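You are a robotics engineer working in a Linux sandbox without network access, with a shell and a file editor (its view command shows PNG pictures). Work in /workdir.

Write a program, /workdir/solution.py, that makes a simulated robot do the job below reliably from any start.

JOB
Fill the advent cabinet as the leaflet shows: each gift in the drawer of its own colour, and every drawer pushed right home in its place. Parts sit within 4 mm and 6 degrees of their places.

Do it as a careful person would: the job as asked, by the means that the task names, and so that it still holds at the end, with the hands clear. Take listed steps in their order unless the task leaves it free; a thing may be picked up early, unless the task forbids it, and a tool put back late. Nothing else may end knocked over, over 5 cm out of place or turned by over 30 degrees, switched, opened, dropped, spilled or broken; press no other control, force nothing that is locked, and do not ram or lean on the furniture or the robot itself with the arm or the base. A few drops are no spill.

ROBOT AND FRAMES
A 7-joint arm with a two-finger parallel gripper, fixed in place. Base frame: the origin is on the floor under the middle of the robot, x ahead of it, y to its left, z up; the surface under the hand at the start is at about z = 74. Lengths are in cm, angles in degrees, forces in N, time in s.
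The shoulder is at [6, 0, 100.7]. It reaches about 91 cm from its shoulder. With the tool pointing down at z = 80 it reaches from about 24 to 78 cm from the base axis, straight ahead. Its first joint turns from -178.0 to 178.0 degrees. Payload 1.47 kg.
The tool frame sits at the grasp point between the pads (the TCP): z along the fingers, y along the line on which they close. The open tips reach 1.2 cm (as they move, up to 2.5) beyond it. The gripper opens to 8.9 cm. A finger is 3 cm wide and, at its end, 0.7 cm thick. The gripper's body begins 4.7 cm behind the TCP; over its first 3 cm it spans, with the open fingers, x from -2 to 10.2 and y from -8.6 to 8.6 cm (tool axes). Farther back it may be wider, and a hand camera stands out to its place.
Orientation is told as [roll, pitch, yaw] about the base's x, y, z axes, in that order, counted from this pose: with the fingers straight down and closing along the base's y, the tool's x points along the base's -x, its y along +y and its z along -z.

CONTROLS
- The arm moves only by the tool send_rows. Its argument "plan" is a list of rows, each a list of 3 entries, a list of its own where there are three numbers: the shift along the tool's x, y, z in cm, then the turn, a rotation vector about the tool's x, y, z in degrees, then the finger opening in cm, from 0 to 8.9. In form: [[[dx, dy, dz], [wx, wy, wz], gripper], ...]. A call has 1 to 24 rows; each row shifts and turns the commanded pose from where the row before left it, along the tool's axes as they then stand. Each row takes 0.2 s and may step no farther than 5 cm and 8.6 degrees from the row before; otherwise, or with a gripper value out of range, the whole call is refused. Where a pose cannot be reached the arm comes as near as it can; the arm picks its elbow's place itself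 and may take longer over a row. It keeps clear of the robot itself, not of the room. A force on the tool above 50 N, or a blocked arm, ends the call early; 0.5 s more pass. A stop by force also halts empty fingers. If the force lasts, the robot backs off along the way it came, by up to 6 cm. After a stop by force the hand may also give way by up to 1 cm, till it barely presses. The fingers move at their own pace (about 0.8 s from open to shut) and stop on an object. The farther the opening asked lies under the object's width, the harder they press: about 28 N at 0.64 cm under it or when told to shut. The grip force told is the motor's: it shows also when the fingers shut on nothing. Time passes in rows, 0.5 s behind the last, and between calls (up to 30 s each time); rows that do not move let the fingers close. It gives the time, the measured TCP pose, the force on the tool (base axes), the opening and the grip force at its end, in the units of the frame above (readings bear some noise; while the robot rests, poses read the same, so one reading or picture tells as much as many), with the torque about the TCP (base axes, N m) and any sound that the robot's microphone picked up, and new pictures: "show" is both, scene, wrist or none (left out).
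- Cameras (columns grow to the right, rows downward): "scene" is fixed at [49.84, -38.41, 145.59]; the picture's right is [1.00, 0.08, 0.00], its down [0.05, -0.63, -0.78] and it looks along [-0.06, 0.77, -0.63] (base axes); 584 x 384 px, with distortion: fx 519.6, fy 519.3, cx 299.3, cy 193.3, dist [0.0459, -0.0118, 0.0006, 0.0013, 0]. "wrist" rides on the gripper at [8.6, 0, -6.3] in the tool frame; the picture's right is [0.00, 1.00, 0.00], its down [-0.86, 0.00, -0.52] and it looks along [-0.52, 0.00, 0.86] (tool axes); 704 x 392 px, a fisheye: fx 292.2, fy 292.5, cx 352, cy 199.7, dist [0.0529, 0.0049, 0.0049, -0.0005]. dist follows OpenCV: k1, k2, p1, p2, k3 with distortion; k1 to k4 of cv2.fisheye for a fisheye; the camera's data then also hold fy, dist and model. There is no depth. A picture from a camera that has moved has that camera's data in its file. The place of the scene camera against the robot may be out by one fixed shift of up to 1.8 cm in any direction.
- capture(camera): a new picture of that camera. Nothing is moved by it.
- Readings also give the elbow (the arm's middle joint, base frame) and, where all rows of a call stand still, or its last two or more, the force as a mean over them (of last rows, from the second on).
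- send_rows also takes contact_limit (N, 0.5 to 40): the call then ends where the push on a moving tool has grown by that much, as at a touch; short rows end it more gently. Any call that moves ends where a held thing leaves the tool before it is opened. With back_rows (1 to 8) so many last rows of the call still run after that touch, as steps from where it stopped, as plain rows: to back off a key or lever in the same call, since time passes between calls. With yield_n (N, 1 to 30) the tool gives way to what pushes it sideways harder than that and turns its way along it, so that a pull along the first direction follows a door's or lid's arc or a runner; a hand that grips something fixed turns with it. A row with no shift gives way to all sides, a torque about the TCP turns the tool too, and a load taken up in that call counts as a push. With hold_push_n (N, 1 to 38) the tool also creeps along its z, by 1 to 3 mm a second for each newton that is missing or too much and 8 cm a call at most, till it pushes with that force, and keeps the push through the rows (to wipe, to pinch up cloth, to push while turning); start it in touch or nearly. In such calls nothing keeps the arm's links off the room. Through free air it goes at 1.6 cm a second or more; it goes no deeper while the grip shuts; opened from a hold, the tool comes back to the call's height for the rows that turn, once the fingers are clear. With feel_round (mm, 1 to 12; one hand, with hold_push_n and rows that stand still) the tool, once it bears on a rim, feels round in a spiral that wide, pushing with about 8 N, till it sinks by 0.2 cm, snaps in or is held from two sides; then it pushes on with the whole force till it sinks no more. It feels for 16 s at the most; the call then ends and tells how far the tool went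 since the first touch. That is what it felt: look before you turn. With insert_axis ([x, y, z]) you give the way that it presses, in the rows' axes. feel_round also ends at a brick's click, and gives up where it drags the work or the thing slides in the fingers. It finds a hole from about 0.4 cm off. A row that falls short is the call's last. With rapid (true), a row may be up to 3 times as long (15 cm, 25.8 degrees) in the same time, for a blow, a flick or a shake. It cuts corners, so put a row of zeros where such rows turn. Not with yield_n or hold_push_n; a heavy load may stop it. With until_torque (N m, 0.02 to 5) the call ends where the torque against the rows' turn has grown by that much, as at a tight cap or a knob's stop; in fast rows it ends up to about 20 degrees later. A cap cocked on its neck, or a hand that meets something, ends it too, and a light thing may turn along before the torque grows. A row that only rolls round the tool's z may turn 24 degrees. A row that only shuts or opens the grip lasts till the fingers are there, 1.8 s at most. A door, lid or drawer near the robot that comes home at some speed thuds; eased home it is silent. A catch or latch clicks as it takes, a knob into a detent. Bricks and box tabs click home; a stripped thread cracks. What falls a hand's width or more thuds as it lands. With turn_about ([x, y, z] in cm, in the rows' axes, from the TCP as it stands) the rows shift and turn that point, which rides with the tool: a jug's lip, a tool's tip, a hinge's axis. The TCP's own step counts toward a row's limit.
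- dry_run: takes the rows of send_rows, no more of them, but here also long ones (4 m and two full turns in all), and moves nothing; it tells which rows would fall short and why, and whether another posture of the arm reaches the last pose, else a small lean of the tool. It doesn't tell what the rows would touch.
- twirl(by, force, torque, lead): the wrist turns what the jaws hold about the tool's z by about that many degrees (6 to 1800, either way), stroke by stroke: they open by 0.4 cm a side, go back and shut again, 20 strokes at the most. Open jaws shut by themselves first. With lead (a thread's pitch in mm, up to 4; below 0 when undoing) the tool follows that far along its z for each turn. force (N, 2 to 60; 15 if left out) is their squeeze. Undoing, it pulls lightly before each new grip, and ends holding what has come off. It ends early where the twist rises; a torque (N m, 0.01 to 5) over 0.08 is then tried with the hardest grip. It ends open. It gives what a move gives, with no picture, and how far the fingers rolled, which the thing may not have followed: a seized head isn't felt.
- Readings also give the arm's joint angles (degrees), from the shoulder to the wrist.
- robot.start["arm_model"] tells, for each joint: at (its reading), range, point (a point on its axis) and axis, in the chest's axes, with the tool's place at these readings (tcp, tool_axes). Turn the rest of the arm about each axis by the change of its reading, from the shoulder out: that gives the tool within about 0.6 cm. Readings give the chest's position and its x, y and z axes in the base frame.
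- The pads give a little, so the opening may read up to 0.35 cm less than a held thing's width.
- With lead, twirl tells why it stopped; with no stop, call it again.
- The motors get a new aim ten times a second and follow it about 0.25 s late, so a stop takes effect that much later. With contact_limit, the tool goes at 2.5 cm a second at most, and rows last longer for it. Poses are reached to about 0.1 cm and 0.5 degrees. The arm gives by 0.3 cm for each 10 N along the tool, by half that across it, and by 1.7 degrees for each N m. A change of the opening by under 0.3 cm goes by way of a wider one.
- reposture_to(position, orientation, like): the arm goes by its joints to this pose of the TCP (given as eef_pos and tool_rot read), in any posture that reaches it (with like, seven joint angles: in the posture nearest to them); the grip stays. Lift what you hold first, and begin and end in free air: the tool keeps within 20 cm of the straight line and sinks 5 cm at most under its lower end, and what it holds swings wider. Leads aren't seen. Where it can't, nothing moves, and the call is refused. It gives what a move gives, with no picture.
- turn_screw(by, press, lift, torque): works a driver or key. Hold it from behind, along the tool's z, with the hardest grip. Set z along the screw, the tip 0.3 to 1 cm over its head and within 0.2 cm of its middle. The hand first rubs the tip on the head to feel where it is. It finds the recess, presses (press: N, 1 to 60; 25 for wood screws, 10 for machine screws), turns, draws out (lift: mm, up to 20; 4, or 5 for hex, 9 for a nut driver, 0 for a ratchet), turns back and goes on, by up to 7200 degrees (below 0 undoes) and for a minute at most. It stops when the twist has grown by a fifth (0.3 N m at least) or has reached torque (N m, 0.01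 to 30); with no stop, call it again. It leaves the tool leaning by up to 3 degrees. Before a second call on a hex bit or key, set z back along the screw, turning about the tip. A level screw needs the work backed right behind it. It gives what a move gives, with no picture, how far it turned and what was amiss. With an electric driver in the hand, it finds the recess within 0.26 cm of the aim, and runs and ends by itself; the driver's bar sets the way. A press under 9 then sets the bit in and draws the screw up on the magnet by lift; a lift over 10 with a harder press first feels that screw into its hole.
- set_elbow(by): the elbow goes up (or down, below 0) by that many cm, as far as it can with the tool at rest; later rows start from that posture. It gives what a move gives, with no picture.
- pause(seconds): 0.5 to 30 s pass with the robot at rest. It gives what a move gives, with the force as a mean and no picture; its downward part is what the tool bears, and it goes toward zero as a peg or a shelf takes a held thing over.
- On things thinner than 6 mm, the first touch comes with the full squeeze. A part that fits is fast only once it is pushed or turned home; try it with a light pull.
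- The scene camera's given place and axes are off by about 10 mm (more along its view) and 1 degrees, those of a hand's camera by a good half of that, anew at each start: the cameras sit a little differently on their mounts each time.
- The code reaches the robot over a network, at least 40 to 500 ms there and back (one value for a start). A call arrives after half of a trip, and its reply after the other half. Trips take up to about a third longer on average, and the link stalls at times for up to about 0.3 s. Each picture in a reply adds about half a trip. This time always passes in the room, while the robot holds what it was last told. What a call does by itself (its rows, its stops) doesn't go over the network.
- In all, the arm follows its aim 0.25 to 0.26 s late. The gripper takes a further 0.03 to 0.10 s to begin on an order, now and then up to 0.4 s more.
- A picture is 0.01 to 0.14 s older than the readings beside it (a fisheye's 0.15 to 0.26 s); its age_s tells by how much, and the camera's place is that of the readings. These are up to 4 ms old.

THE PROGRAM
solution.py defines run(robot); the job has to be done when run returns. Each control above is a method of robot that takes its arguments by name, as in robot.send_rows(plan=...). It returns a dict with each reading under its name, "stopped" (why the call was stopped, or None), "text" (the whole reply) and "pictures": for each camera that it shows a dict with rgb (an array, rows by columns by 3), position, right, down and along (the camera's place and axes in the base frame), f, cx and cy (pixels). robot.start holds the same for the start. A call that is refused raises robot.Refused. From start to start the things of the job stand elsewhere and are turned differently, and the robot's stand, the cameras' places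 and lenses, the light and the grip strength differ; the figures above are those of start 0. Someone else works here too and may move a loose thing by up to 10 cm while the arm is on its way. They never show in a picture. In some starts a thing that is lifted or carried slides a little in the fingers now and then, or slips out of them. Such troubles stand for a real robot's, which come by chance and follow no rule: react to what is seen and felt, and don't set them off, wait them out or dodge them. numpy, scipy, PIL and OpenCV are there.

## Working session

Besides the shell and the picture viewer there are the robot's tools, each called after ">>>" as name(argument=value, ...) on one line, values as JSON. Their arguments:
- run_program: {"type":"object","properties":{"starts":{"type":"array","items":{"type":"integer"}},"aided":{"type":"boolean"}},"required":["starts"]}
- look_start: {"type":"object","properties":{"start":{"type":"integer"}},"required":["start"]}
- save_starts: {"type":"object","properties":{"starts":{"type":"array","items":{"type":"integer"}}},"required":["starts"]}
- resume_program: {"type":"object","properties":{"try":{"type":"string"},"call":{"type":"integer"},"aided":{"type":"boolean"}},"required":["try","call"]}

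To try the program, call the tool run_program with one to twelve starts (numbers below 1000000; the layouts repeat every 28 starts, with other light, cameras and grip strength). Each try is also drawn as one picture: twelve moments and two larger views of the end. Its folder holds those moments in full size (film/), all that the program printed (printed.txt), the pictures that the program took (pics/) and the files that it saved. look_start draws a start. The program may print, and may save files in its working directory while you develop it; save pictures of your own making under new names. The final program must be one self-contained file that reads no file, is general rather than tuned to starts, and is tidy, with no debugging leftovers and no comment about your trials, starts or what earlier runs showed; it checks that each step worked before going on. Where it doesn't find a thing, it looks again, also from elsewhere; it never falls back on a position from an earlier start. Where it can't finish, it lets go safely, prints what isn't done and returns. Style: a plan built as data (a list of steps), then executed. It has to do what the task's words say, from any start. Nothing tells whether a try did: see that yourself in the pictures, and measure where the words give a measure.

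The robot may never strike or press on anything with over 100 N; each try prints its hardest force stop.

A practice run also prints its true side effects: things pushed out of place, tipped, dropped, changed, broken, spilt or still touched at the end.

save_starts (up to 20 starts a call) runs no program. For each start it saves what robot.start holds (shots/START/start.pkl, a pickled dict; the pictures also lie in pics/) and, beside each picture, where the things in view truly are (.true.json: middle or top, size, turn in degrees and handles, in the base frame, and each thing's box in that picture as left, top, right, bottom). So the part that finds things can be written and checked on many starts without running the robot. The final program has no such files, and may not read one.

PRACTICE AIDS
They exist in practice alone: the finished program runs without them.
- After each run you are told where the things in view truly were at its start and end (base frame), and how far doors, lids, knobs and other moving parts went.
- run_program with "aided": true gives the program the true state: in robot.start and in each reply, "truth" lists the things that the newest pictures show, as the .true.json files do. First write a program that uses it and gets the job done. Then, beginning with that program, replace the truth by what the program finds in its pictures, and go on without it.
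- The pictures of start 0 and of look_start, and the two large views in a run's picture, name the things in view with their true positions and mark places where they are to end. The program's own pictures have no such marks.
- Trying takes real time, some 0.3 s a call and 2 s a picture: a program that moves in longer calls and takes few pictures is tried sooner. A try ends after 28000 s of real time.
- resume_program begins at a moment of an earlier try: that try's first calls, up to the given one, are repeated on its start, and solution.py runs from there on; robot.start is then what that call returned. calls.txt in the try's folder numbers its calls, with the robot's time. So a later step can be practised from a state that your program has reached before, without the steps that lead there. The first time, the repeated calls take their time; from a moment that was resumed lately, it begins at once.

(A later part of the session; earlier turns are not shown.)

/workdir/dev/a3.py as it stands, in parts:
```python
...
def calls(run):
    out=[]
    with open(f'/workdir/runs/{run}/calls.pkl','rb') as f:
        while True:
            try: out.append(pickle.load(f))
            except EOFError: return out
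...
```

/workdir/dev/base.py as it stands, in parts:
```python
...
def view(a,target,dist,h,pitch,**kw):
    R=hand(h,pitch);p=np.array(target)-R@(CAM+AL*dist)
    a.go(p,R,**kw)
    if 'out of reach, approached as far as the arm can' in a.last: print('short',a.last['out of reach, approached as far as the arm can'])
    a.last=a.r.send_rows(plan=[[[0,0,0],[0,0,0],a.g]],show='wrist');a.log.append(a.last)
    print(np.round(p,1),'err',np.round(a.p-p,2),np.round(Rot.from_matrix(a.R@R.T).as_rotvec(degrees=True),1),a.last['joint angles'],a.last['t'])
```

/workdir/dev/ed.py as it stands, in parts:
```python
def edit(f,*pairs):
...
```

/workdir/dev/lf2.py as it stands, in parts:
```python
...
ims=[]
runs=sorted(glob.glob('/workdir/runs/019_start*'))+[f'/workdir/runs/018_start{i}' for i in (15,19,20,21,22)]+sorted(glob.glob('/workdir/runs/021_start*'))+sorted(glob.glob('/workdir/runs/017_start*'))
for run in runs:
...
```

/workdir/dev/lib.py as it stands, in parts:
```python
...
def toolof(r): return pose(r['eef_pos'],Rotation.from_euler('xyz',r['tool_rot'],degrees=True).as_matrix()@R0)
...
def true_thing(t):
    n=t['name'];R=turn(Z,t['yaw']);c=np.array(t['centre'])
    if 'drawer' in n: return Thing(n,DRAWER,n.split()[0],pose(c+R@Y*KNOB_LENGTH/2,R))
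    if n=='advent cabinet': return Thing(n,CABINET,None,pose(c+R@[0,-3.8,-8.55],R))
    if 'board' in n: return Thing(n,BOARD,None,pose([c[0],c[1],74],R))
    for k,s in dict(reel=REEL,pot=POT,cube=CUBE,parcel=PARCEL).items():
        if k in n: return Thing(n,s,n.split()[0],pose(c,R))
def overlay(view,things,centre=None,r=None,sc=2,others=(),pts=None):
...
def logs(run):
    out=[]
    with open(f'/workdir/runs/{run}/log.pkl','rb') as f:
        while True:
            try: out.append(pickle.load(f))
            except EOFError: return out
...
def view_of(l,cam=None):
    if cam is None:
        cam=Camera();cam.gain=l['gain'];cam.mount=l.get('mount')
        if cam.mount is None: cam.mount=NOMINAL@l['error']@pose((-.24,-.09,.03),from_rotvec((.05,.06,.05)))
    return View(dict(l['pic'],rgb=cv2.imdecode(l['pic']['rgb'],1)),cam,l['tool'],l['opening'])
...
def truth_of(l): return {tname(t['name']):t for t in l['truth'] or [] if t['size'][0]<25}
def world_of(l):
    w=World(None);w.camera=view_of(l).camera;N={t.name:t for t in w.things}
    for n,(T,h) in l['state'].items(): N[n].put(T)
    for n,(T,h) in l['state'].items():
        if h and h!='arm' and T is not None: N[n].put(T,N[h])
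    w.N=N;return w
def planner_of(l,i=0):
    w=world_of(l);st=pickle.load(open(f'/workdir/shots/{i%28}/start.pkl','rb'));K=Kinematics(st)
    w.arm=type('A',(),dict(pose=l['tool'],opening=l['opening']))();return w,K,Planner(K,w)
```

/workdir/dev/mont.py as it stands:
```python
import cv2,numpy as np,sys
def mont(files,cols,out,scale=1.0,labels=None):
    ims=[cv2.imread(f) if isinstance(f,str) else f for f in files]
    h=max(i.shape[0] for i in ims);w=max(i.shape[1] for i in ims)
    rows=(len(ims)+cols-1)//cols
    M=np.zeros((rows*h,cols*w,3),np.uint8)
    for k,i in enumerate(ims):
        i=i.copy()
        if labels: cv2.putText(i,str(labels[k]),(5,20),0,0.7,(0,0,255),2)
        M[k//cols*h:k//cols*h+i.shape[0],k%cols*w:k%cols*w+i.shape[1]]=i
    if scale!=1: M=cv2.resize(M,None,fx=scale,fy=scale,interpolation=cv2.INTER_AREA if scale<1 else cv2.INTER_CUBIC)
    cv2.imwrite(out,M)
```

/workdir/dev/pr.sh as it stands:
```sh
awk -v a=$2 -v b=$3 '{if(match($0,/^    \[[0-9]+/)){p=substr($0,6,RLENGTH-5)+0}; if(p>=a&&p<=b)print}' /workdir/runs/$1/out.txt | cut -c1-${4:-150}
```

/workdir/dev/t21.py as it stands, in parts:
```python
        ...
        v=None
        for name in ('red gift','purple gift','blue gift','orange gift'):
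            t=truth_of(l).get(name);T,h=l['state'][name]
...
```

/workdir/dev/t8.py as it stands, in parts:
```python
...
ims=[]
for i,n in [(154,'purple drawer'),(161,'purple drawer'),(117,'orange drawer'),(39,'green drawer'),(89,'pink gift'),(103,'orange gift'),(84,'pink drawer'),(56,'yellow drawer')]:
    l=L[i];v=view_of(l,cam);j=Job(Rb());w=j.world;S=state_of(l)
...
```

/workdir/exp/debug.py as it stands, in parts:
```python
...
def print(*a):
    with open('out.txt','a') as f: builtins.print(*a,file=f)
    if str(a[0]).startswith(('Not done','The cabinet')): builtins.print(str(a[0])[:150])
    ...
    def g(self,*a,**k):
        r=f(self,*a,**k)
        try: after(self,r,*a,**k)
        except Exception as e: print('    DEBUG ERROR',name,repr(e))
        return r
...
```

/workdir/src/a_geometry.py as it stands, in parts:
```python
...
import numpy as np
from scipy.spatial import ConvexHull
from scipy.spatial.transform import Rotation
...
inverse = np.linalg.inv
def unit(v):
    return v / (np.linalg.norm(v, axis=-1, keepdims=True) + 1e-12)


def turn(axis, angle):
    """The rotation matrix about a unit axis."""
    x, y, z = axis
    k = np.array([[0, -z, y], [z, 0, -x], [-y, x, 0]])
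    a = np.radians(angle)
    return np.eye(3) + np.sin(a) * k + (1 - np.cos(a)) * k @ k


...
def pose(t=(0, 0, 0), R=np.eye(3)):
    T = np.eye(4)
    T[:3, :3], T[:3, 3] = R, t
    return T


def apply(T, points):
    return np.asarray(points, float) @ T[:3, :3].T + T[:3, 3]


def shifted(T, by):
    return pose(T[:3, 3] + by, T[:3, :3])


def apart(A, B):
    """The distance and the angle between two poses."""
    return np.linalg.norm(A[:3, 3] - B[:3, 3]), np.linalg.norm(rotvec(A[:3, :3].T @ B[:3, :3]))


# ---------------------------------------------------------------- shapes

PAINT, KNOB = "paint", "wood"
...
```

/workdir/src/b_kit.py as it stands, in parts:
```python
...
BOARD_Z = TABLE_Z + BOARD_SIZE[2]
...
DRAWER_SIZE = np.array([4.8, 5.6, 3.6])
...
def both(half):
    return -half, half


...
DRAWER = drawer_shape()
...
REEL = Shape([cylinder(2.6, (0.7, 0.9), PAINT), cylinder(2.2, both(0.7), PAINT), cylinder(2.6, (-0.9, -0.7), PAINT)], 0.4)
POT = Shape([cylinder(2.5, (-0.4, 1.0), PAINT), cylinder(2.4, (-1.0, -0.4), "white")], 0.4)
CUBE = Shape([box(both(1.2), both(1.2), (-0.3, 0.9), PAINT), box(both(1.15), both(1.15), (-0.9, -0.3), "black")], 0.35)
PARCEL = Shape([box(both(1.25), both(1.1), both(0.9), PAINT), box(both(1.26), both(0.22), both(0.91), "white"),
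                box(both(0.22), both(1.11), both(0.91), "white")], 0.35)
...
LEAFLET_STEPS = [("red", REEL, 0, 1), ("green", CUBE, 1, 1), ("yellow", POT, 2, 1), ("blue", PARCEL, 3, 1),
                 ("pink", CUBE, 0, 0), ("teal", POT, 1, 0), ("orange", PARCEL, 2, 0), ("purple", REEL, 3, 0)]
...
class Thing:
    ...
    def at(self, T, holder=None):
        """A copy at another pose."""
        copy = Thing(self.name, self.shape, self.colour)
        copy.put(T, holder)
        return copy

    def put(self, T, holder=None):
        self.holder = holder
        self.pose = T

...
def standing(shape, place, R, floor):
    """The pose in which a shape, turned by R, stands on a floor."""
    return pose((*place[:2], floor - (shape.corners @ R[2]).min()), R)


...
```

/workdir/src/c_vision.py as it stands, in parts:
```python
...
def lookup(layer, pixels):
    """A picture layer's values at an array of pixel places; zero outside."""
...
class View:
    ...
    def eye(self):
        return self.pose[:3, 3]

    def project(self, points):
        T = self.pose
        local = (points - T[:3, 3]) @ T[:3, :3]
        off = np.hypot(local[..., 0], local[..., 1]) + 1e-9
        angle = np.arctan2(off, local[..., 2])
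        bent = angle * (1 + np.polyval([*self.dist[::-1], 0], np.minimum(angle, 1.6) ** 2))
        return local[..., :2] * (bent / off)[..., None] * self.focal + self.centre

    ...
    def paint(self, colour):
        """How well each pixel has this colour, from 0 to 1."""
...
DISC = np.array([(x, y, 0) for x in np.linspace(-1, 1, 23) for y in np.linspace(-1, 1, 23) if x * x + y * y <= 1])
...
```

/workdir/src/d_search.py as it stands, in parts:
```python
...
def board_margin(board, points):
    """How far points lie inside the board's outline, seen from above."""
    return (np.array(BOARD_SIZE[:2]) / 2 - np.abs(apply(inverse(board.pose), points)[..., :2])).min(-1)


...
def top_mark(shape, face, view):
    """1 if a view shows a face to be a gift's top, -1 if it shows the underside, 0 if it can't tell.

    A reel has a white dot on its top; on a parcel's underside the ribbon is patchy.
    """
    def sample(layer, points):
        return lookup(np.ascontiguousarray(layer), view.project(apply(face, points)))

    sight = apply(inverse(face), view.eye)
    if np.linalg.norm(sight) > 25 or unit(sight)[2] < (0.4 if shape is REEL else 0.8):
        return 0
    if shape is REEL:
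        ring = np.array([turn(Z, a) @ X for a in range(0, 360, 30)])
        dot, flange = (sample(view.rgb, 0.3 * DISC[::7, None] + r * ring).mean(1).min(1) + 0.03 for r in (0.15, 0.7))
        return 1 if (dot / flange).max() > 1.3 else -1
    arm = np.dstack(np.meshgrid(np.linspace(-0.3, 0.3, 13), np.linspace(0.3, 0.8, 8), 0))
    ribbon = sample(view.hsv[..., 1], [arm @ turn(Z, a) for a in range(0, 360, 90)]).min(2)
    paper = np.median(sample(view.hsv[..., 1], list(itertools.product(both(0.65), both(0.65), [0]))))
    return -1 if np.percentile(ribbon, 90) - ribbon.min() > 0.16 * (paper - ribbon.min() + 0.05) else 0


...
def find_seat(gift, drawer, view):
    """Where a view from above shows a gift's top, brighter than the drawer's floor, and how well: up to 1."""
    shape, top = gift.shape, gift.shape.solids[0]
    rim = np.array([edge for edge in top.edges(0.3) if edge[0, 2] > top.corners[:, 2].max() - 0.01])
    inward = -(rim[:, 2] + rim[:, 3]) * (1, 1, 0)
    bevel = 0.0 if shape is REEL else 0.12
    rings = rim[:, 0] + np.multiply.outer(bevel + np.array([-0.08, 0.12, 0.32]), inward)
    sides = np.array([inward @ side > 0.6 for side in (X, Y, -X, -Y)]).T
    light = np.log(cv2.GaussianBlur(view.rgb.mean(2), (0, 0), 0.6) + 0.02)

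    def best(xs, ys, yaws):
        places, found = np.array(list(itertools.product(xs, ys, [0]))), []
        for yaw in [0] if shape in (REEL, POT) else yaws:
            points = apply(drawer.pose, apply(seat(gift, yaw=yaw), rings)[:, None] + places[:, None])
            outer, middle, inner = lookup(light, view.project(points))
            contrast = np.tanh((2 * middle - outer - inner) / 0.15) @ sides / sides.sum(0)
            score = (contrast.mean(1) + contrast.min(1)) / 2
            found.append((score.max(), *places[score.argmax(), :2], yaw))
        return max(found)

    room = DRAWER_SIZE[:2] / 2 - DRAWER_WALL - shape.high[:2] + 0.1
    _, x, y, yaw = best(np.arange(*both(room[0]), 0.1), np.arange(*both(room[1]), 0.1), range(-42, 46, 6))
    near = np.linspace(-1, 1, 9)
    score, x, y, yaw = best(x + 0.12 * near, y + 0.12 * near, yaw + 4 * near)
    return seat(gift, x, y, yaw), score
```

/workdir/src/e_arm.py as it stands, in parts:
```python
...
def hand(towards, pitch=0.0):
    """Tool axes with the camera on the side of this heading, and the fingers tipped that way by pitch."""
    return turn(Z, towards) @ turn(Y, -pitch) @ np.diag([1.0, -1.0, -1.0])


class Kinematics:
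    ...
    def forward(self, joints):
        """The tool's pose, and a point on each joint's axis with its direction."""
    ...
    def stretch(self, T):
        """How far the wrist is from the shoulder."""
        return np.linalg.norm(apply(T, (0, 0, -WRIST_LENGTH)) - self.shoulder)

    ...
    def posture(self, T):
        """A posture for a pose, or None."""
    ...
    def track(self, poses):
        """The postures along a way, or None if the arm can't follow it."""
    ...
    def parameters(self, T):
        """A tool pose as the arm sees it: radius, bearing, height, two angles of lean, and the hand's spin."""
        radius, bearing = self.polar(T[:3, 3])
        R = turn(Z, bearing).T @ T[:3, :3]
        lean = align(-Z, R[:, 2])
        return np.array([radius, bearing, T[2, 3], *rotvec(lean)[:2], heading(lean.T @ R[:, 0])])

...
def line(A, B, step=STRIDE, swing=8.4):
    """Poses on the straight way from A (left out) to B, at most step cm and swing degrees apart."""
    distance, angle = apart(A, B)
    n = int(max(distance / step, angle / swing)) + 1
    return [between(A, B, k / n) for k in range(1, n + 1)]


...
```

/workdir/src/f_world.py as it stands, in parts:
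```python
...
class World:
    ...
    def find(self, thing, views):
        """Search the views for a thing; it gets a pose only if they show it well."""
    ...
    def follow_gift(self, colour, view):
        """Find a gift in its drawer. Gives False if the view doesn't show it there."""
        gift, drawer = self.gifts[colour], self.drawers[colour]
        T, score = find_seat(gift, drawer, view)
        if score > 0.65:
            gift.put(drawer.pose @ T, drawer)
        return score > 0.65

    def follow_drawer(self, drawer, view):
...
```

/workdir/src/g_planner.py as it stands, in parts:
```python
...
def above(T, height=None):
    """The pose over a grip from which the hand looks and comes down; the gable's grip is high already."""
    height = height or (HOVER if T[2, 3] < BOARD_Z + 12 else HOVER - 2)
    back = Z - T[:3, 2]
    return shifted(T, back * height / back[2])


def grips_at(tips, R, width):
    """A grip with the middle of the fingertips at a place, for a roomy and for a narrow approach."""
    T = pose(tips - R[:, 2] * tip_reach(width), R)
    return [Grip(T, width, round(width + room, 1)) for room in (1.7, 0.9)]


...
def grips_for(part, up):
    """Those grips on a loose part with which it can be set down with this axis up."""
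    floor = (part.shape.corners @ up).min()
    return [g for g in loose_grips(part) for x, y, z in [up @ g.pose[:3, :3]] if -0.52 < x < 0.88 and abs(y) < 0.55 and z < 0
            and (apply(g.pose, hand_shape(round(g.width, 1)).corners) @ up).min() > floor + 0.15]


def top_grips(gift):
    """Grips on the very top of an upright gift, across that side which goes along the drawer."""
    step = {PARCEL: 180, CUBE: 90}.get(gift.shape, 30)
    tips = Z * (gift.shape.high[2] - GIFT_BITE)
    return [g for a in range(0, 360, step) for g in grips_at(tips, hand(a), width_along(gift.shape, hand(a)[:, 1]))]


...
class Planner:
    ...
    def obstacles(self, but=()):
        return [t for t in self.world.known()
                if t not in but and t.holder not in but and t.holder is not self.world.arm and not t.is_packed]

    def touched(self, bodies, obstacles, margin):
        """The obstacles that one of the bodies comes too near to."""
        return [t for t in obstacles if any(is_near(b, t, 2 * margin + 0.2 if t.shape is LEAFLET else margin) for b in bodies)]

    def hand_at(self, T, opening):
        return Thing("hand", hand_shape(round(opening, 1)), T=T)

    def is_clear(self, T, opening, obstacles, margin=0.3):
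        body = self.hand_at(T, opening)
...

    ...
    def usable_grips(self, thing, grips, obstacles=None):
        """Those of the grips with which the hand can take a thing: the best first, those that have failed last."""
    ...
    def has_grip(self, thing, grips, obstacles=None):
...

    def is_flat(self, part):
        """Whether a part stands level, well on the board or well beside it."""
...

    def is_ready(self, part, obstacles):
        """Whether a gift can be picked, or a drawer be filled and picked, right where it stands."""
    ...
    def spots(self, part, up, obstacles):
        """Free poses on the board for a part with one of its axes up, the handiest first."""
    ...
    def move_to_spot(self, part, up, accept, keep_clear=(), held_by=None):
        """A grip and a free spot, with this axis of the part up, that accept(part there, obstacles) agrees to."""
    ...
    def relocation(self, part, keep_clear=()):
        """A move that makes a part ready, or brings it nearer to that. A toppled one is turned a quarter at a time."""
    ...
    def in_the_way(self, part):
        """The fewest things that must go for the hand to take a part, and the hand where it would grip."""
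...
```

```bash
cd /workdir/dev; sed -n 60,70p lib.py; cat t23.py; cat fin.py; cat a3.py; sh pr.sh 022_start28 38 42 170; sh pr.sh 022_start28 52 55 170;  sh pr.sh 022_start40 42 45 170; sh pr.sh 022_start52 62 65
```

```text
    w=world_of(l);st=pickle.load(open(f'/workdir/shots/{i%28}/start.pkl','rb'));K=Kinematics(st)
    w.arm=type('A',(),dict(pose=l['tool'],opening=l['opening']))();return w,K,Planner(K,w)
"""failed picks: run:pic:name"""
from a3 import *
ims=[]
for a in sys.argv[1:]:
    run,k,name=a.split(':');k=int(k);name=name.replace('_',' ');L=logs(run);C=calls(run);l=L[k];w,K,P=planner_of(l,int(run.split('start')[1]))
    v=view_of(l);g=w.N[name];t=truth_of(l).get(name);prior=g.pose;w.find(g,[view_of(x) for x in L[k-1:k+1]] if L[k-1]['tag']==l['tag'] else [v])
    print(a,'truth',t and (t['centre'],t['yaw'],t.get('tilt')),'model',apply(g.pose,-Y*.9*(g.shape is DRAWER)),'yaw %.0f tilt %.0f'%(heading(g.pose[:3,0]),g.tilt),'margin %.1f'%board_margin(w.board,g.place))
    for c in C:
        if l['t']<c['t']<L[k+1]['t'] and 'pick' in c['by'] and 'travel' not in c['by']:
            T=toolof(c);tt=truth_of(c).get(name);print('   ',c['by'][c['by'].index('pick')+1],K.parameters(T).round(1),'op',c['opening'],'rel',apply(inverse(T),g.place),tt and (tt['centre'],tt['yaw'],tt.get('tilt')),[k[:12] for k in c if k.startswith('out of')],np.round(c['joint angles']).astype(int)[2:])
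    ims.append(cv2.resize(overlay(v,[g],g.place,100,2,w.besides(g)),(380,380)))
mont(ims,3,'/tmp/v.png')
"""true gift-in-drawer offsets at the last call that lists both, after the drawer went in"""
from a3 import *
A=[]
for d in sorted(glob.glob(f'/workdir/runs/{sys.argv[1]}_start*'),key=lambda d:int(d.split('start')[1])):
    run=d.split('/')[-1];C=calls(run);out=[]
    for c,s,*_ in LEAFLET_STEPS:
        last=None
        for i,r in enumerate(C):
            t=truth_of(r)
            if c+' gift' in t and c+' drawer' in t:
                dr=true_thing(t[c+' drawer']);g=t[c+' gift'];p=apply(inverse(dr.pose),g['centre'])
                last=(p,wrap(g['yaw']-t[c+' drawer']['yaw']),g.get('tilt'),r['by'])
        if last is None: out.append(c+' ?');continue
        p,y,tl,by=last;per={CUBE:90,PARCEL:180}.get(s);y=0 if per is None else (y+per/2)%per-per/2
        home=dr.place[2]>79;A.append((*p,y,home))
        if np.hypot(*p[:2])>.27 or abs(y)>4 or tl or not home: out.append('%s %s yaw %.0f tilt %s %s'%(c,p,y,tl,'' if home else 'NOT IN'))
    print(run,'; '.join(out))
A=np.array(A);print('mean',A.mean(0),'sd',A.std(0),'max',np.abs(A).max(0))
from lib import *
def calls(run):
    out=[]
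    with open(f'/workdir/runs/{run}/calls.pkl','rb') as f:
        while True:
            try: out.append(pickle.load(f))
            except EOFError: return out
if __name__=='__main__':
    C=calls(sys.argv[1]);K=Kinematics(pickle.load(open('/workdir/shots/2/start.pkl','rb')))
    a,b=int(sys.argv[2]),int(sys.argv[3]);st=int(sys.argv[4]) if len(sys.argv)>4 else 1
    for i in range(a,b,st):
        c=C[i];print(i,'%.1f'%c['t'],K.parameters(toolof(c)).round(1),np.round(c['joint angles']).astype(int),'el',np.round(c['elbow']).astype(int),c['opening'],np.array(c['wrist_force']),(c['stopped'] or '')[:30])
    [40 c254] picked yellow gift op 2.45 of 2.52 [68. 91. 80. -0. -0. 13.]
    [40 c258] set down [ 8.32 58.68 75.9 ]
    [41 c264] picked yellow gift op 2.43 of 2.52 [59. 88. 80. -0.  0. -3.]
    [42 c267] load yellow gift 0.03 0.0 [-0.02  0.01  2.73]
centre the yellow gift
    [52 c328] reposture
    [53 c329] find blue gift [15.69 37.93 74.91] tilt 0 [0.75 0.27 0.02 1.  ]
    [53 c333] picked blue gift op 2.2 of 2.22 [ 39.  76.  79.   0.  -0. -37.]
    [53 c335] t873 row 12: touch  F [ 0.3 -0.1 -0.1] q  feel_down
    [53 c337] set down [26.97 40.24 75.81]
    [54 c343] picked blue gift op 2.19 of 2.22 [ 45.  63.  80.  -0.   0. -89.]
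    [55 c345] load blue gift 0.13 0.0 [-0.11  0.03  2.57]
centre the blue gift
    [42 c254] reposture
    [43 c255] find blue gift [49.61  7.96 75.81] tilt 0 [0.74 0.26 0.05 1.  ]
    [43 c259] picked blue gift op 2.53 of 2.52 [44. 10. 80. 15. -3. 79.]
    [43 c261] t653 row 12: touch  F [-0.9 -0.3  0.1] q  feel_down
    [43 c263] set down [58.86 -6.55 75.81]
    [44 c269] picked blue gift op 2.21 of 2.22 [53. -7. 80. -0.  0. 90.]
    [45 c272] load blue gift 0.05 0.0 [-0.06  0.07  2.67]
centre the blue gift
    [62 c387] find teal drawer [12.09 67.24 76.55] tilt 13 [0.96 0.29 0.   2.  ]
    [62 c392] picked teal drawer op 4.79 of 4.80 [68. 85. 80.  1.  6. 76.]
    [62 c394] t899 row 12: touch  F [0.2 0.2 0.2] q  feel_down
    [62 c396] set down [31.44 38.05 76.7 ]
  the fingers didn't close squarely on the teal gift
put the teal gift into its drawer
    [65 c414] picked teal gift op 2.44 of 2.52 [60. 86. 80.  0.  0. 12.]
```

```bash
cd /workdir/dev; cat > u1.py <<'E'
from a3 import *
for run,k,name in (('022_start28',38,'yellow gift'),('022_start28',51,'blue gift'),('022_start40',41,'blue gift')):
    L=logs(run);l=L[k];w,K,P=planner_of(l,int(run[9:]));g=w.N[name];ob=P.obstacles([g])
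    print(run,l['tag'],name,g.place,'tilt %.0f'%g.tilt,'truth',truth_of(l).get(name),'flat',P.is_flat(g),'ready',P.is_ready(g,ob),'grips',len(list(P.usable_grips(g,grips_for(g,Z)))),'reloc',P.relocation(g) is not None,[t.name for t in P.in_the_way(g)[0]])
    g2=world_of(L[k+2]).N[name];print('   later',g2.place,g2.tilt)
E
python u1.py | cut -c1-420; python t23.py 022_start52:63:teal_gift | cut -c1-250
```

```text
022_start28 reach_for>inspect>look yellow gift [ 4.6  67.75 75.  ] tilt 0 truth {'name': 'yellow glitter pot', 'centre': [4.6, 67.7, 75.0], 'size': [2.5, 2.5, 2.0], 'yaw': 65.0, 'tilt': 0, 'foot_top_z': [74.0, 76.0]} flat True ready True grips 33 reloc True ['cabinet', 'red drawer']
   later [ 4.65 67.71 75.  ] 0.0
022_start28 reach_for>inspect>look blue gift [15.59 37.9  74.91] tilt 0 truth {'name': 'blue tiny parcel', 'centre': [15.7, 37.9, 74.9], 'size': [2.5, 2.2, 1.8], 'yaw': -142.0, 'tilt': 0, 'foot_top_z': [74.0, 75.8]} flat True ready True grips 24 reloc True ['purple gift']
   later [15.74 37.94 74.91] 0.0
022_start40 reach_for>inspect>look blue gift [49.19  7.59 75.81] tilt 0 truth {'name': 'blue tiny parcel', 'centre': [49.6, 8.0, 75.8], 'size': [2.5, 2.2, 1.8], 'yaw': -1.0, 'tilt': 0, 'foot_top_z': [74.9, 76.7]} flat True ready True grips 21 reloc True ['purple drawer']
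   later [49.53  7.95 75.81] 0.0
022_start52:63:teal_gift truth ([7.5, 53.0, 75.9], 154.0, 0) model [ 7.47 53.04 75.9 ] yaw 6 tilt 0 margin 3.3
    move [53.  88.5 85.7 -0.1 -0.1 43.6] op 4.18 rel [-0.03  0.02  9.81] ([7.5, 53.0, 75.9], 154.0, 0) [] [ 23 112 -10  50 -37]
    feel_down [53.1 88.6 78.7 -0.1 -0.1 43.4] op 4.18 rel [-0.14  0.07  2.84] ([10.6, 60.3, 75.9], 146.0, 0) [] [ 19 114 -13  41 -34]
    set_grip [53.1 88.6 78.8 -0.1 -0.1 43.4] op 0.02 rel [-0.15  0.07  2.85] ([10.6, 60.3, 75.9], 146.0, 0) [] [ 19 114 -13  41 -34]
    set_grip [53.1 88.6 78.8 -0.1 -0.1 43.4] op 4.15 rel [-0.15  0.07  2.85] ([10.6, 60.3, 75.9], 146.0, 0) [] [ 19 114 -13  41 -34]
    move [53.  88.5 85.7  0.2  0.1 43.6] op 4.15 rel [-0.01  0.16  9.79] ([10.6, 60.3, 75.9], 146.0, 0) [] [ 22 112  -9  50 -37]
```

View /tmp/v.png

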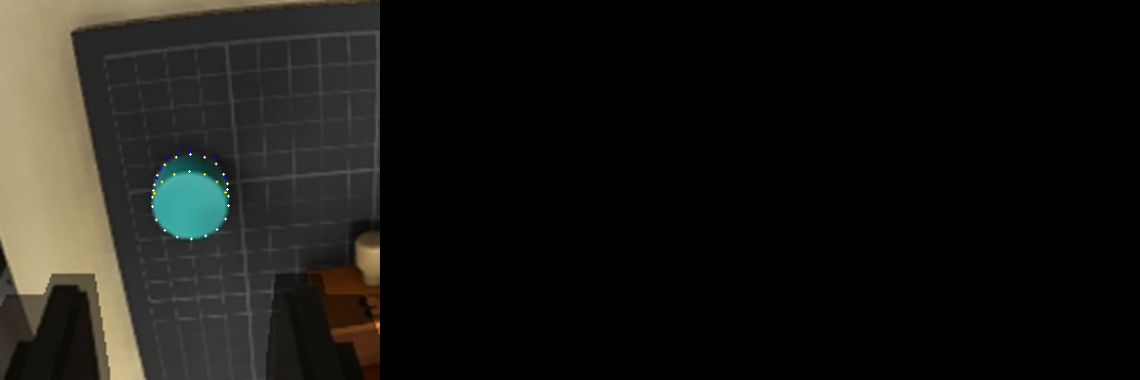

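```bash
cd /workdir/dev; cat > u1.py <<'E'
from a3 import *
for run,k,name in (('022_start28',38,'yellow gift'),('022_start28',51,'blue gift'),('022_start40',41,'blue gift')):
    L=logs(run);l=L[k];w,K,P=planner_of(l,int(run[9:]));g=w.N[name];ob=P.obstacles([g])
    print(run,[ (x['tag'],round(x['t'])) for x in L[k:k+3]],K.parameters(l['tool']).round(1),l['opening'])
    print('  before',[(K.parameters(g.pose@x.pose).round(1),x.opening) for x in P.usable_grips(g,top_grips(g))][:3])
    w.find(g,[view_of(l)]);print('  after',g.place,g.tilt,P.is_flat(g),[(K.parameters(g.pose@x.pose).round(1),x.opening) for x in P.usable_grips(g,top_grips(g))][:3])
    for x in top_grips(g)[:24:2 if g.shape is PARCEL else 4]:
        T=g.pose@x.pose;print('     ',K.parameters(T).round(),[t.name for t in P.touched([P.hand_at(Q,x.opening) for Q in [T]+line(T,above(T),2.4)],ob+[w.board],.4)],'%.1f'%K.stretch(above(T)))
E
python u1.py | cut -c1-320
```

```text
022_start28 [('reach_for>inspect>look', 646), ('run>regroup>views_from', 654), ('reach_for>inspect>look', 661)] [67.4 91.1 84.8 -0.1  0.2 44.5] 4.19
  before [(array([67.8, 91.2, 77.8,  0. ,  0. , 44.3]), np.float64(4.2)), (array([67.8, 91.2, 77.8,  0. ,  0. , 14.3]), np.float64(4.2)), (array([ 67.8,  91.2,  77.8,   0. ,   0. , -15.7]), np.float64(4.2))]
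  after [ 4.65 67.71 75.  ] 0.0 False [(array([67.7, 91.1, 77.8,  0. ,  0. , 39. ]), np.float64(4.2)), (array([67.7, 91.1, 77.8,  0. ,  0. ,  9. ]), np.float64(4.2)), (array([67.7, 91.1, 77.8,  0. ,  0. , 69. ]), np.float64(4.2))]
      [ 68.  91.  78.   0.   0. -81.] [] 68.3
      [ 68.  91.  78.   0.   0. -21.] [] 68.3
      [68. 91. 78.  0.  0. 39.] [] 68.3
      [68. 91. 78.  0.  0. 99.] [] 68.3
      [ 68.  91.  78.   0.   0. 159.] [] 68.3
      [  68.   91.   78.    0.    0. -141.] [] 68.3
022_start28 [('reach_for>inspect>look', 834), ('run>regroup>views_from', 844), ('reach_for>inspect>look', 854)] [39.1 75.5 84.5  0.6  0.1 50.9] 3.91
  before [(array([39.1, 75.8, 77.6,  0. ,  0. , 50.6]), np.float64(3.9)), (array([39.1, 75.8, 77.6,  0. ,  0. , 50.6]), np.float64(3.1)), (array([  39.1,   75.8,   77.6,    0. ,    0. , -129.4]), np.float64(3.9))]
  after [15.74 37.94 74.91] 0.0 False [(array([ 39.2,  75.6,  77.6,   0. ,   0. , -36.8]), np.float64(3.9)), (array([ 39.2,  75.6,  77.6,   0. ,   0. , 143.2]), np.float64(3.9)), (array([ 39.2,  75.6,  77.6,   0. ,   0. , -36.8]), np.float64(3.1))]
      [ 39.  76.  78.   0.   0. -37.] ['board'] 40.1
      [ 39.  76.  78.   0.   0. 143.] ['board'] 40.1
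022_start40 [('reach_for>inspect>look', 618), ('run>regroup>views_from', 625), ('reach_for>inspect>look', 635)] [ 43.8  10.1  85.6   0.1  -0.2 -12.7] 3.06
  before [(array([ 43.8,  10. ,  78.5,   0. ,   0. , -12.3]), np.float64(3.1))]
  after [49.53  7.95 75.81] 0.0 True []
      [ 44.  10.  79.   0.   0. -12.] ['purple drawer'] 45.3
      [ 44.  10.  79.   0.   0. 168.] ['purple drawer'] 45.3
```

```bash
cd /workdir/dev; python a3.py 022_start31 392 412 | cut -c1-170; cat > u2.py <<'E'
from a3 import *
run='022_start31';L=logs(run);C=calls(run);l=L[66];w,K,P=planner_of(l,3);c=C[405];here=toolof(c);q=np.array(c['joint angles'])
for T in (here,shifted(here,Z*max(0,102-here[2,3]))):
    plain=K.posture(T);print(K.parameters(T).round(),plain,q)
    if plain is not None:
        swing=[K.forward(j)[0] for j in np.linspace(q,plain,9)[1:-1]];print([P.is_clear(S,2.1,P.obstacles(),1.5) for S in swing])
# overall posture statistics
for d in sorted(glob.glob('/workdir/runs/022_start*')):
    C=calls(d.split('/')[-1]);Q=np.array([c['joint angles'] for c in C]);E=np.array([c['elbow'] for c in C])
    print(d[-7:],'min elbow z %.0f'%E[:,2].min(),'J3>60: %d'%(abs(Q[:,2])>60).sum(),'J6<0: %d'%(Q[:,5]<0).sum(),'max|J3| %.0f'%abs(Q[:,2]).max(),'J7>172: %d'%(abs(Q[:,6])>172).sum(),'oor',sum(any(k.startswith('out of') for k in c) for c in C))
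E
python u2.py
```

```text
392 954.2 [ 46.3  69.5  81.4 -12.5 -27.3 -24.5] [107  20 -22 125 136 -17 -98] el [  4  15 126] 4.82 [-0.1  0.4 -1. ] 
393 955.2 [ 46.3  69.5  81.4 -12.5 -27.3 -24.4] [107  20 -22 125 136 -17 -98] el [  4  15 126] 4.82 [-0.2  0.2 -0.2] 
394 957.5 [ 49.2  67.8  81.7 -11.9 -27.5 -23.2] [  94   23  -14  118  138  -20 -104] el [  6  16 125] 4.82 [0.8 0.3 0.8] 
395 958.5 [ 49.   67.9  81.8 -11.7 -27.9 -22.9] [  96   23  -15  120  138  -19 -103] el [  6  16 126] 4.82 [-0.2  0.4  0.2] 
396 961.2 [ 50.1  67.5  81.9 -11.7 -27.8 -22.6] [  94   24  -15  116  144  -20 -111] el [  6  17 126] 4.82 [ 0.  -0.4 -1.4] 
397 964.6 [ 52.9  66.3  81.9 -11.1 -28.2 -21.5] [  86   28   -9  109  144  -22 -115] el [  8  18 124] 4.82 [ 0.4 -0.1  0.6] 
398 965.9 [ 52.9  66.3  81.9 -11.1 -28.3 -21.5] [  86   28   -9  109  144  -22 -115] el [  8  18 124] 5.65 [-0.5  0.4 -1.2] 
399 967.1 [ 50.1  67.3  81.9 -11.7 -27.6 -22.3] [  93   24  -13  116  142  -20 -110] el [  7  17 125] 5.65 [-0.7  0.4 -0.3] 
400 968.6 [ 50.1  67.3  81.8 -11.6 -27.7 -22.3] [  93   24  -13  116  142  -20 -110] el [  6  17 125] 2.11 [-0.8 -0.5 -0.2] 
401 969.7 [ 50.2  67.3  81.9 -11.5 -27.7 -22.9] [  92   24  -13  116  142  -20 -110] el [  7  17 125] 2.11 [ 0.2 -0.9 -0.3] 
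402 972.2 [ 52.6  66.3  81.9 -10.7 -27.9 -21.3] [  84   27   -7  109  143  -22 -114] el [  9  18 124] 2.11 [-0.5  0.4 -0.1] 
403 975.1 [ 53.1  66.   81.9 -10.6 -28.  -21.2] [  82   28   -6  108  143  -22 -115] el [  9  18 124] 2.11 [-0.9 -0.1 -0.5] stopped in row 10: the force o
404 976.9 [ 46.5  69.1  81.7 -12.4 -27.5 -24. ] [106  20 -22 125 136 -18 -98] el [  4  15 127] 2.11 [-0.2  0.5 -1. ] 
405 977.9 [ 46.6  69.1  81.7 -12.5 -27.5 -24.1] [106  20 -22 125 136 -18 -98] el [  4  15 126] 2.11 [-0.4 -0.6  0.2] 
406 984.2 [ 48.4  68.4  88.1  -6.8 -14.5  56.5] [  22   79   99  107   87  -94 -175] el [ 30  15 107] 2.11 [ 0.3 -0.1 -0.3] 
407 989.2 [ 46.6  69.   81.6 -12.4 -27.4 -24.3] [ 20  58  79 132  77 -70 -68] el [ 28  14 115] 2.11 [-0.7  1.4 -0.2] 
408 991.1 [ 46.5  69.2 102.2 -12.4 -27.3 -24.4] [ 11  42 101 111 108 -77 -96] el [ 23   8 123] 2.11 [ 0.   0.8 -0.6] 
409 995.5 [ 46.6  69.  102.  -12.3 -27.5 -24.4] [ 72 -20   2 138 -23  37  44] el [  4  -4 130] 2.11 [-0.9  0.1  0.1] 
410 997.7 [ 41.9  69.1  99.1  -0.  -25.1  -0. ] [ 81 -28 -12 148 -10  35   8] el [  6  -9 129] 2.11 [0.3 0.4 0.4] 
411 999.5 [ 41.9  69.1  99.1  -0.  -25.1  -0. ] [ 81 -28 -12 148 -10  35   8] el [  6  -9 129] 8.89 [ 0.3  0.7 -0.4] 
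[ 47.  69.  82. -12. -27. -24.] [ 65.33   7.23   0.21 142.24 -79.29  10.53  96.97] [105.7  20.2 -21.8 125.1 135.6 -17.8 -97.8]
[False, False, False, False, False, False, True]
[ 47.  69. 102. -12. -27. -24.] [ 73.91 -19.76  -0.39 138.07 -23.89  37.1   44.51] [105.7  20.2 -21.8 125.1 135.6 -17.8 -97.8]
[False, False, True, True, True, True, True]
start28 min elbow z 108 J3>60: 36 J6<0: 42 max|J3| 141 J7>172: 3 oor 0
start29 min elbow z 109 J3>60: 47 J6<0: 62 max|J3| 135 J7>172: 0 oor 0
start31 min elbow z 107 J3>60: 74 J6<0: 49 max|J3| 149 J7>172: 1 oor 1
start32 min elbow z 109 J3>60: 0 J6<0: 0 max|J3| 59 J7>172: 0 oor 0
start34 min elbow z 119 J3>60: 19 J6<0: 82 max|J3| 133 J7>172: 0 oor 0
start35 min elbow z 110 J3>60: 45 J6<0: 62 max|J3| 140 J7>172: 0 oor 0
start37 min elbow z 112 J3>60: 21 J6<0: 34 max|J3| 136 J7>172: 0 oor 0
start39 min elbow z 108 J3>60: 21 J6<0: 6 max|J3| 122 J7>172: 0 oor 0
start40 min elbow z 111 J3>60: 29 J6<0: 0 max|J3| 128 J7>172: 0 oor 0
start41 min elbow z 105 J3>60: 21 J6<0: 17 max|J3| 88 J7>172: 0 oor 0
start44 min elbow z 106 J3>60: 43 J6<0: 30 max|J3| 135 J7>172: 0 oor 0
start52 min elbow z 108 J3>60: 6 J6<0: 80 max|J3| 88 J7>172: 0 oor 0
```

```bash
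cd /workdir/dev; cp -r ../src /tmp/src_bak4; cat > u3.py <<'E'
from a3 import *
def pouring_grips(): return grips_at(np.array([0,-1.2,0]),hand(90,PITCH),DRAWER_SIZE[0])
def pour(spot,tilts,ahead=0): return [standing(DRAWER,apply(spot,Y*ahead*min(1,a/75)),spot[:3,:3]@turn(X,-a),BOARD_Z+0.3) for a in tilts]
PITCH=float(sys.argv[1]);END=float(sys.argv[2])
for d in sorted(glob.glob('/workdir/runs/022_start*')):
    run=d.split('/')[-1];L=logs(run);k=next(i for i,l in enumerate(L) if l['state']['red gift'][1]=='red drawer')
    w,K,P=planner_of(L[k],int(run[9:]));dr=w.N['red drawer'];g=pouring_grips()[0]
    def one(there,ob):
        room=[there.at(there.pose@pose(Y*a)) for a in (5,10)]
        if board_margin(w.board,room[1].place)<3 or P.touched(room,ob,1.0) or not P.has_grip(there,[g],ob): return False
        way=[T@g.pose for T in pour(there.pose,(0,20,40,60,75,90,100,END),6)]
        return all(P.is_clear(T,g.width,ob) for T in way[::-1]) and K.track(way) is not None
    t=time.process_time();a=P.move_to_spot(dr,Z,one) is not None;t1=time.process_time()
    b=P.move_to_spot(dr,Z,lambda there,ob:P.has_grip(there,[g],ob)) is not None;t2=time.process_time()
    ob=P.obstacles([dr]);c=False
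    for spot in P.spots(dr,Z,ob):
        room=[dr.at(spot@pose(Y*a)) for a in (0,4)]
        if board_margin(w.board,room[1].place)<3 or P.touched(room,ob,1.0): continue
        way=[T@g.pose for T in pour(spot,(60,75,90,100,END))]
        if all(P.is_clear(T,g.width,ob) for T in way[::-1]) and K.track(way) is not None: c=K.parameters(way[0]).round();break
    print(run,'one',a,'%.0f'%(t1-t),'| pick',b,'%.0f'%(t2-t1),'pour',c,'%.0f'%(time.process_time()-t2),flush=True)
E
OMP_NUM_THREADS=1 timeout 500 python -u u3.py 65 115 > a.txt 2>&1 & OMP_NUM_THREADS=1 timeout 500 python -u u3.py 60 110 > b.txt 2>&1; wait; cat a.txt b.txt
```

```text
022_start28 one False 5 | pick False 6 pour [42. 60. 82.  5. -1. 81.] 0
022_start29 one False 16 | pick True 0 pour [48. 33. 82.  3. -4. 41.] 0
022_start31 one False 7 | pick True 5 pour [59. 83. 82.  5. -1. 81.] 0
022_start32 one False 8 | pick True 1 pour [ 49.  50.  82.  -5.  -1. -81.] 0
022_start34 one False 6 | pick True 8 pour [  42.   64.   82.   -4.    3. -121.] 1
022_start35 one False 9 | pick True 3 pour [55. 80. 82.  5. -1. 81.] 0
022_start37 one False 6 | pick True 6 pour [46. 51. 82. -0. -5. -0.] 0
022_start39 one False 4 | pick False 4 pour [ 46.  44.  82.   4.   3. 121.] 0
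022_start40 one False 3 | pick False 4 pour [51. 36. 82.  3. -4. 41.] 0
022_start41 one False 4 | pick True 0 pour [ 60.  31.  82.   4.   3. 121.] 0
022_start44 one False 7 | pick True 4 pour [ 63.  94.  82.  -5.  -1. -81.] 0
022_start52 one False 6 | pick False 5 pour [  47.   60.   82.   -4.    3. -121.] 0
022_start28 one False 5 | pick True 1 pour [42. 60. 82.  0.  0. 81.] 0
022_start29 one False 12 | pick True 0 pour [48. 33. 82.  0.  0. 40.] 0
022_start31 one False 7 | pick True 2 pour [59. 83. 82.  0.  0. 81.] 0
022_start32 one False 7 | pick True 0 pour [ 49.  49.  82.   0.   0. -81.] 0
022_start34 one False 7 | pick True 2 pour [  42.   64.   82.    0.    0. -121.] 1
022_start35 one False 10 | pick True 4 pour [55. 81. 82.  0.  0. 81.] 0
022_start37 one False 7 | pick True 1 pour [46. 51. 82.  0.  0. -0.] 0
022_start39 one False 4 | pick True 2 pour [ 46.  44.  82.   0.   0. 121.] 0
022_start40 one False 2 | pick False 3 pour [51. 36. 82.  0.  0. 40.] 0
022_start41 one False 5 | pick True 0 pour [ 60.  31.  82.   0.   0. 120.] 0
022_start44 one False 7 | pick True 5 pour [ 63.  94.  82.   0.   0. -81.] 0
022_start52 one False 7 | pick True 1 pour [  47.   60.   82.    0.    0. -121.] 0
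```

```bash
cd /workdir/dev; cat > u4.py <<'E'
from a3 import *
from collections import defaultdict
R=defaultdict(list)
for d in sorted(glob.glob('/workdir/runs/022_start*')+glob.glob('/workdir/runs/019_start*')):
    run=d.split('/')[-1];L=logs(run)
    for k,l in enumerate(L[:-1]):
        if l['tag']!='reach_for>inspect>look': continue
        for c,s,*_ in LEAFLET_STEPS:
            a,b=l['state'][c+' gift'],L[k+1]['state'][c+' gift']
            if a[1]==c+' drawer' and l['state'][c+' drawer'][1] is None and l['state'][c+' drawer'][0] is not None and abs(l['opening']-6.5)<.2 and np.linalg.norm(l['tool'][:3,3]-l['state'][c+' drawer'][0][:3,3])<14:
                w=world_of(l);v=view_of(l);dr,g=w.N[c+' drawer'],w.N[c+' gift'];w.find(dr,[v])
                T,sc=find_seat(g,dr,v);face=dr.pose@T@pose(Z*s.high[2])
                m=top_mark(s,face,v) if s in (REEL,PARCEL) else 0
                px=v.project(apply(face,0.6*DISC[::9]))
                R[c].append((sc,m,np.median(lookup(np.ascontiguousarray(v.hsv[...,1]),px)),lookup(v.paint(g.paint),px).mean(),run[2:3]+run[9:],k));break
for c,r in R.items():
    A=np.array([x[:4] for x in r]);print(c,len(A),'score min',np.sort(A[:,0])[:4],'marks',Counter(A[:,1].astype(int).tolist()),'sat min',np.sort(A[:,2])[:3],'paint min',np.sort(A[:,3])[:4],[x[4:] for x in r if x[1]<0][:8])
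E
timeout 560 python u4.py | cut -c1-300
```

```text
red 73 score min [0.71 0.93 0.93 0.94] marks Counter({1: 71, -1: 2}) sat min [0.26 0.27 0.28] paint min [0.01 0.02 0.04 0.43] [('913', 15), ('913', 16)]
green 80 score min [0.81 0.83 0.83 0.83] marks Counter({0: 80}) sat min [0.28 0.29 0.29] paint min [0.82 0.86 0.87 0.91] []
yellow 83 score min [0.87 0.88 0.89 0.89] marks Counter({0: 83}) sat min [0.36 0.37 0.39] paint min [0.01 0.03 0.24 0.25] []
blue 59 score min [0.83 0.85 0.85 0.85] marks Counter({0: 59}) sat min [0.05 0.05 0.06] paint min [0.16 0.16 0.16 0.17] []
pink 70 score min [0.83 0.89 0.89 0.89] marks Counter({0: 70}) sat min [0.08 0.09 0.12] paint min [0.68 0.78 1.   1.  ] []
teal 82 score min [0.9  0.91 0.92 0.95] marks Counter({0: 82}) sat min [0.33 0.33 0.34] paint min [1. 1. 1. 1.] []
orange 59 score min [0.72 0.8  0.81 0.81] marks Counter({0: 58, -1: 1}) sat min [0.11 0.12 0.16] paint min [0.12 0.13 0.17 0.18] [('228', 92)]
purple 65 score min [0.94 0.94 0.94 0.94] marks Counter({1: 65}) sat min [0.09 0.1  0.1 ] paint min [0.15 0.16 0.18 0.19] []
```

```bash
cd /workdir/dev; cat > u5.py <<'E'
from a3 import *
def stat(face,view):
    def sample(layer, points): return lookup(np.ascontiguousarray(layer), view.project(apply(face, points)))
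    arm = np.dstack(np.meshgrid(np.linspace(-0.3, 0.3, 13), np.linspace(0.3, 0.8, 8), 0))
    ribbon = sample(view.hsv[..., 1], [arm @ turn(Z, a) for a in range(0, 360, 90)]).min(2)
    paper = np.median(sample(view.hsv[..., 1], list(itertools.product(both(0.65), both(0.65), [0]))))
    return (np.percentile(ribbon, 90) - ribbon.min()) / (paper - ribbon.min() + 0.05)
ims=[];V=[]
for d in sorted(glob.glob('/workdir/runs/022_start*')+glob.glob('/workdir/runs/021_start*')):
    run=d.split('/')[-1];L=logs(run)
    for k,l in enumerate(L):
        if l['tag']!='reach_for>inspect>look': continue
        for c in ('blue','orange'):
            T,h=l['state'][c+' gift'];t=truth_of(l).get(c+' gift')
            if T is None or h=='arm' or not t or t['tilt'] not in (0,180) or np.linalg.norm((l['tool'][:3,3]-T[:3,3])[:2])>(4 if h is None else 7) or T[2,3]>78: continue
            w=world_of(l);v=view_of(l);g=w.N[c+' gift']
            if h:
                dr=w.N[h];w.find(dr,[v]);T=dr.pose@find_seat(g,dr,v)[0]
            else:
                if not w.find(g,[v]): continue
                T=g.pose if g.pose[2,2]>0 else g.pose@pose(R=turn(X,180))
            face=T@pose(Z*.9);s=stat(face,v);V.append((s,t['tilt'],bool(h),run,k,c))
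            if s>.12: im=overlay(v,[],face[:3,3],32,2);cv2.putText(im,'%.2f %d'%(s,t['tilt']),(2,12),0,.45,(0,255,0));ims.append(im)
for tilt,h in ((0,False),(0,True),(180,False)): print(tilt,h,np.sort([v[0] for v in V if v[1]==tilt and v[2]==h])[-12:],sum(v[1]==tilt and v[2]==h for v in V))
mont(ims,9,'/tmp/v.png')
E
timeout 560 python u5.py | cut -c1-300
```

```text
0 False [0.05 0.05 0.05 0.06 0.06 0.06 0.06 0.06 0.07 0.07 0.07 0.12] 44
0 True [0.05 0.06 0.06 0.06 0.06 0.06 0.06 0.06 0.07 0.07 0.08 1.14] 55
180 False [0.35 0.57] 2
```

View /tmp/v.png

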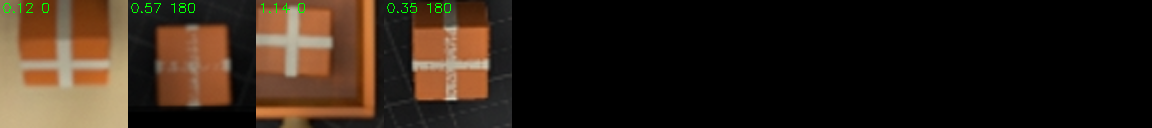

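```bash
cd /workdir/dev; sh pr.sh 022_start28 90 95; cat > u6.py <<'E'
from a3 import *
L=logs('022_start28');ims=[]
for k in (91,92,93):
    l=L[k];w=world_of(l);v=view_of(l);dr,g=w.N['orange drawer'],w.N['orange gift'];w.find(dr,[v]);T,sc=find_seat(g,dr,v);t=truth_of(l)
    print(k,l['tag'],T[:2,3],sc,'true',apply(inverse(true_thing(t['orange drawer']).pose),t['orange gift']['centre']),t['orange gift']['yaw']-t['orange drawer']['yaw'])
    ims.append(overlay(v,[dr],dr.place,70,3,pts=apply(dr.pose@T,PARCEL.solids[0].corners[1::2])))
mont(ims,3,'/tmp/v.png')
E
python u6.py
```

```text
    [90 c574] picked orange gift op 2.21 of 2.22 [ 32.  36.  79.   0.   0. -16.]
    [91 c576] load orange gift 0.06 0.0 [ 0.1  -0.62  2.77]
centre the orange gift
    [92 c583] seat orange gift [ 0.86 -1.32] 0 sc 0.72
    [92 c586] t1499 row 10: touch  F [-0.8  0.2  0.8] q  feel_down
    [93 c591] seat orange gift [-0.81  0.78] -3 sc 0.91
    [93 c594] t1519 row 10: touch  F [-0.1  0.5 -0.4] q  feel_down
    [94 c599] seat orange gift [0.19 0.14] 1 sc 0.86
slide the orange drawer into its cell
    [95 c601] seat orange gift [0.19 0.17] 1 sc 0.86
    [95 c606] picked orange drawer op 4.8 of 4.80 [ 55.  34.  80.  20. -22.  42.]
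91 reach_for>inspect>look [0.63 1.24] 0.3068176805973053 true [0.47 0.05 7.9 ] 181.0
92 reach_for>inspect>look [ 0.86 -1.32] 0.7216258676988738 true [-0.1  -0.51 -0.5 ] 178.0
93 reach_for>inspect>look [-0.81  0.78] 0.9056038420115198 true [-0.73  0.77 -0.5 ] 177.0
```

View /tmp/v.png

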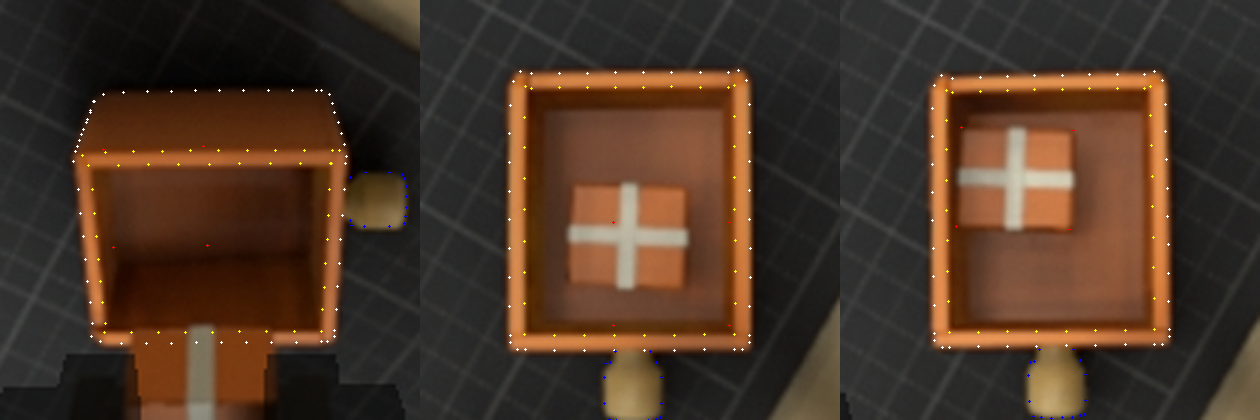

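```bash
cd /workdir/dev; cat ed.py; cat > e1.py <<'E'
from ed import edit
edit('a_geometry.py','from scipy.spatial import ConvexHull','from scipy.linalg import block_diag\nfrom scipy.spatial import ConvexHull',
'''# ---------------------------------------------------------------- shapes
''','''def gap(A, B):
    """One measure of how far apart two poses are, in which five degrees count as a centimetre."""
    return np.dot(apart(A, B), (1, 0.2))


# ---------------------------------------------------------------- shapes
''')
edit('d_search.py','''    sides = np.array([inward @ side > 0.6 for side in (X, Y, -X, -Y)]).T
''','''    sides = np.array([inward @ side > 0.6 for side in (X, Y, -X, -Y)]).T
    if shape is PARCEL:
        ribbon = [[turn(Z, a) @ (0.7, aside, shape.high[2]) for a in range(0, 360, 90)] for aside in (-0.45, 0, 0.45)]
        rings, sides = np.hstack([rings, ribbon]), block_diag(sides, np.eye(4))
''','''    A reel has a white dot on its top; on a parcel's underside the ribbon is patchy.
''','''    A reel has a white dot on its top and a pot a white base; on a parcel's underside the ribbon is patchy.
''','''    if np.linalg.norm(sight) > 25 or unit(sight)[2] < (0.4 if shape is REEL else 0.8):
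        return 0
''','''    if shape is CUBE or np.linalg.norm(sight) > 25 or unit(sight)[2] < (0.4 if shape is REEL else 0.8):
        return 0
    if shape is POT:
        return 1 if np.median(sample(view.hsv[..., 1], 0.6 * DISC)) > 0.2 else -1
''')
edit('f_world.py',('''        """Find a gift in its drawer.''','''        return score > 0.65
'''),'''        """Find a gift in its drawer. Gives False if the view doesn't show it upright there."""
        gift, drawer = self.gifts[colour], self.drawers[colour]
        T, score = find_seat(gift, drawer, view)
        stands = score > 0.65 and top_mark(gift.shape, drawer.pose @ T @ pose(Z * gift.shape.high[2]), view) >= 0
        if stands:
            gift.put(drawer.pose @ T, drawer)
        return stands
''')
E
python e1.py; sed -n '/def follow_gift/,/def follow_drawer/p' ../src/f_world.py
```

```text
def edit(f,*pairs):
    p='/workdir/src/'+f if '/' not in f else f
    s=open(p).read()
    for a,b in zip(pairs[::2],pairs[1::2]):
        if isinstance(a,tuple):
            assert s.count(a[0])==1,(f,a[0],s.count(a[0]))
            i=s.index(a[0]);j=s.index(a[1],i+1) if a[1] else len(s);s=s[:i]+b+s[j:]
        else:
            assert s.count(a)==1,(f,a,s.count(a));s=s.replace(a,b)
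    open(p,'w').write(s)
    def follow_gift(self, colour, view):
        """Find a gift in its drawer. Gives False if the view doesn't show it upright there."""
        gift, drawer = self.gifts[colour], self.drawers[colour]
        T, score = find_seat(gift, drawer, view)
        stands = score > 0.65 and top_mark(gift.shape, drawer.pose @ T @ pose(Z * gift.shape.high[2]), view) >= 0
        if stands:
            gift.put(drawer.pose @ T, drawer)
        return stands
        return score > 0.65

    def follow_drawer(self, drawer, view):
```

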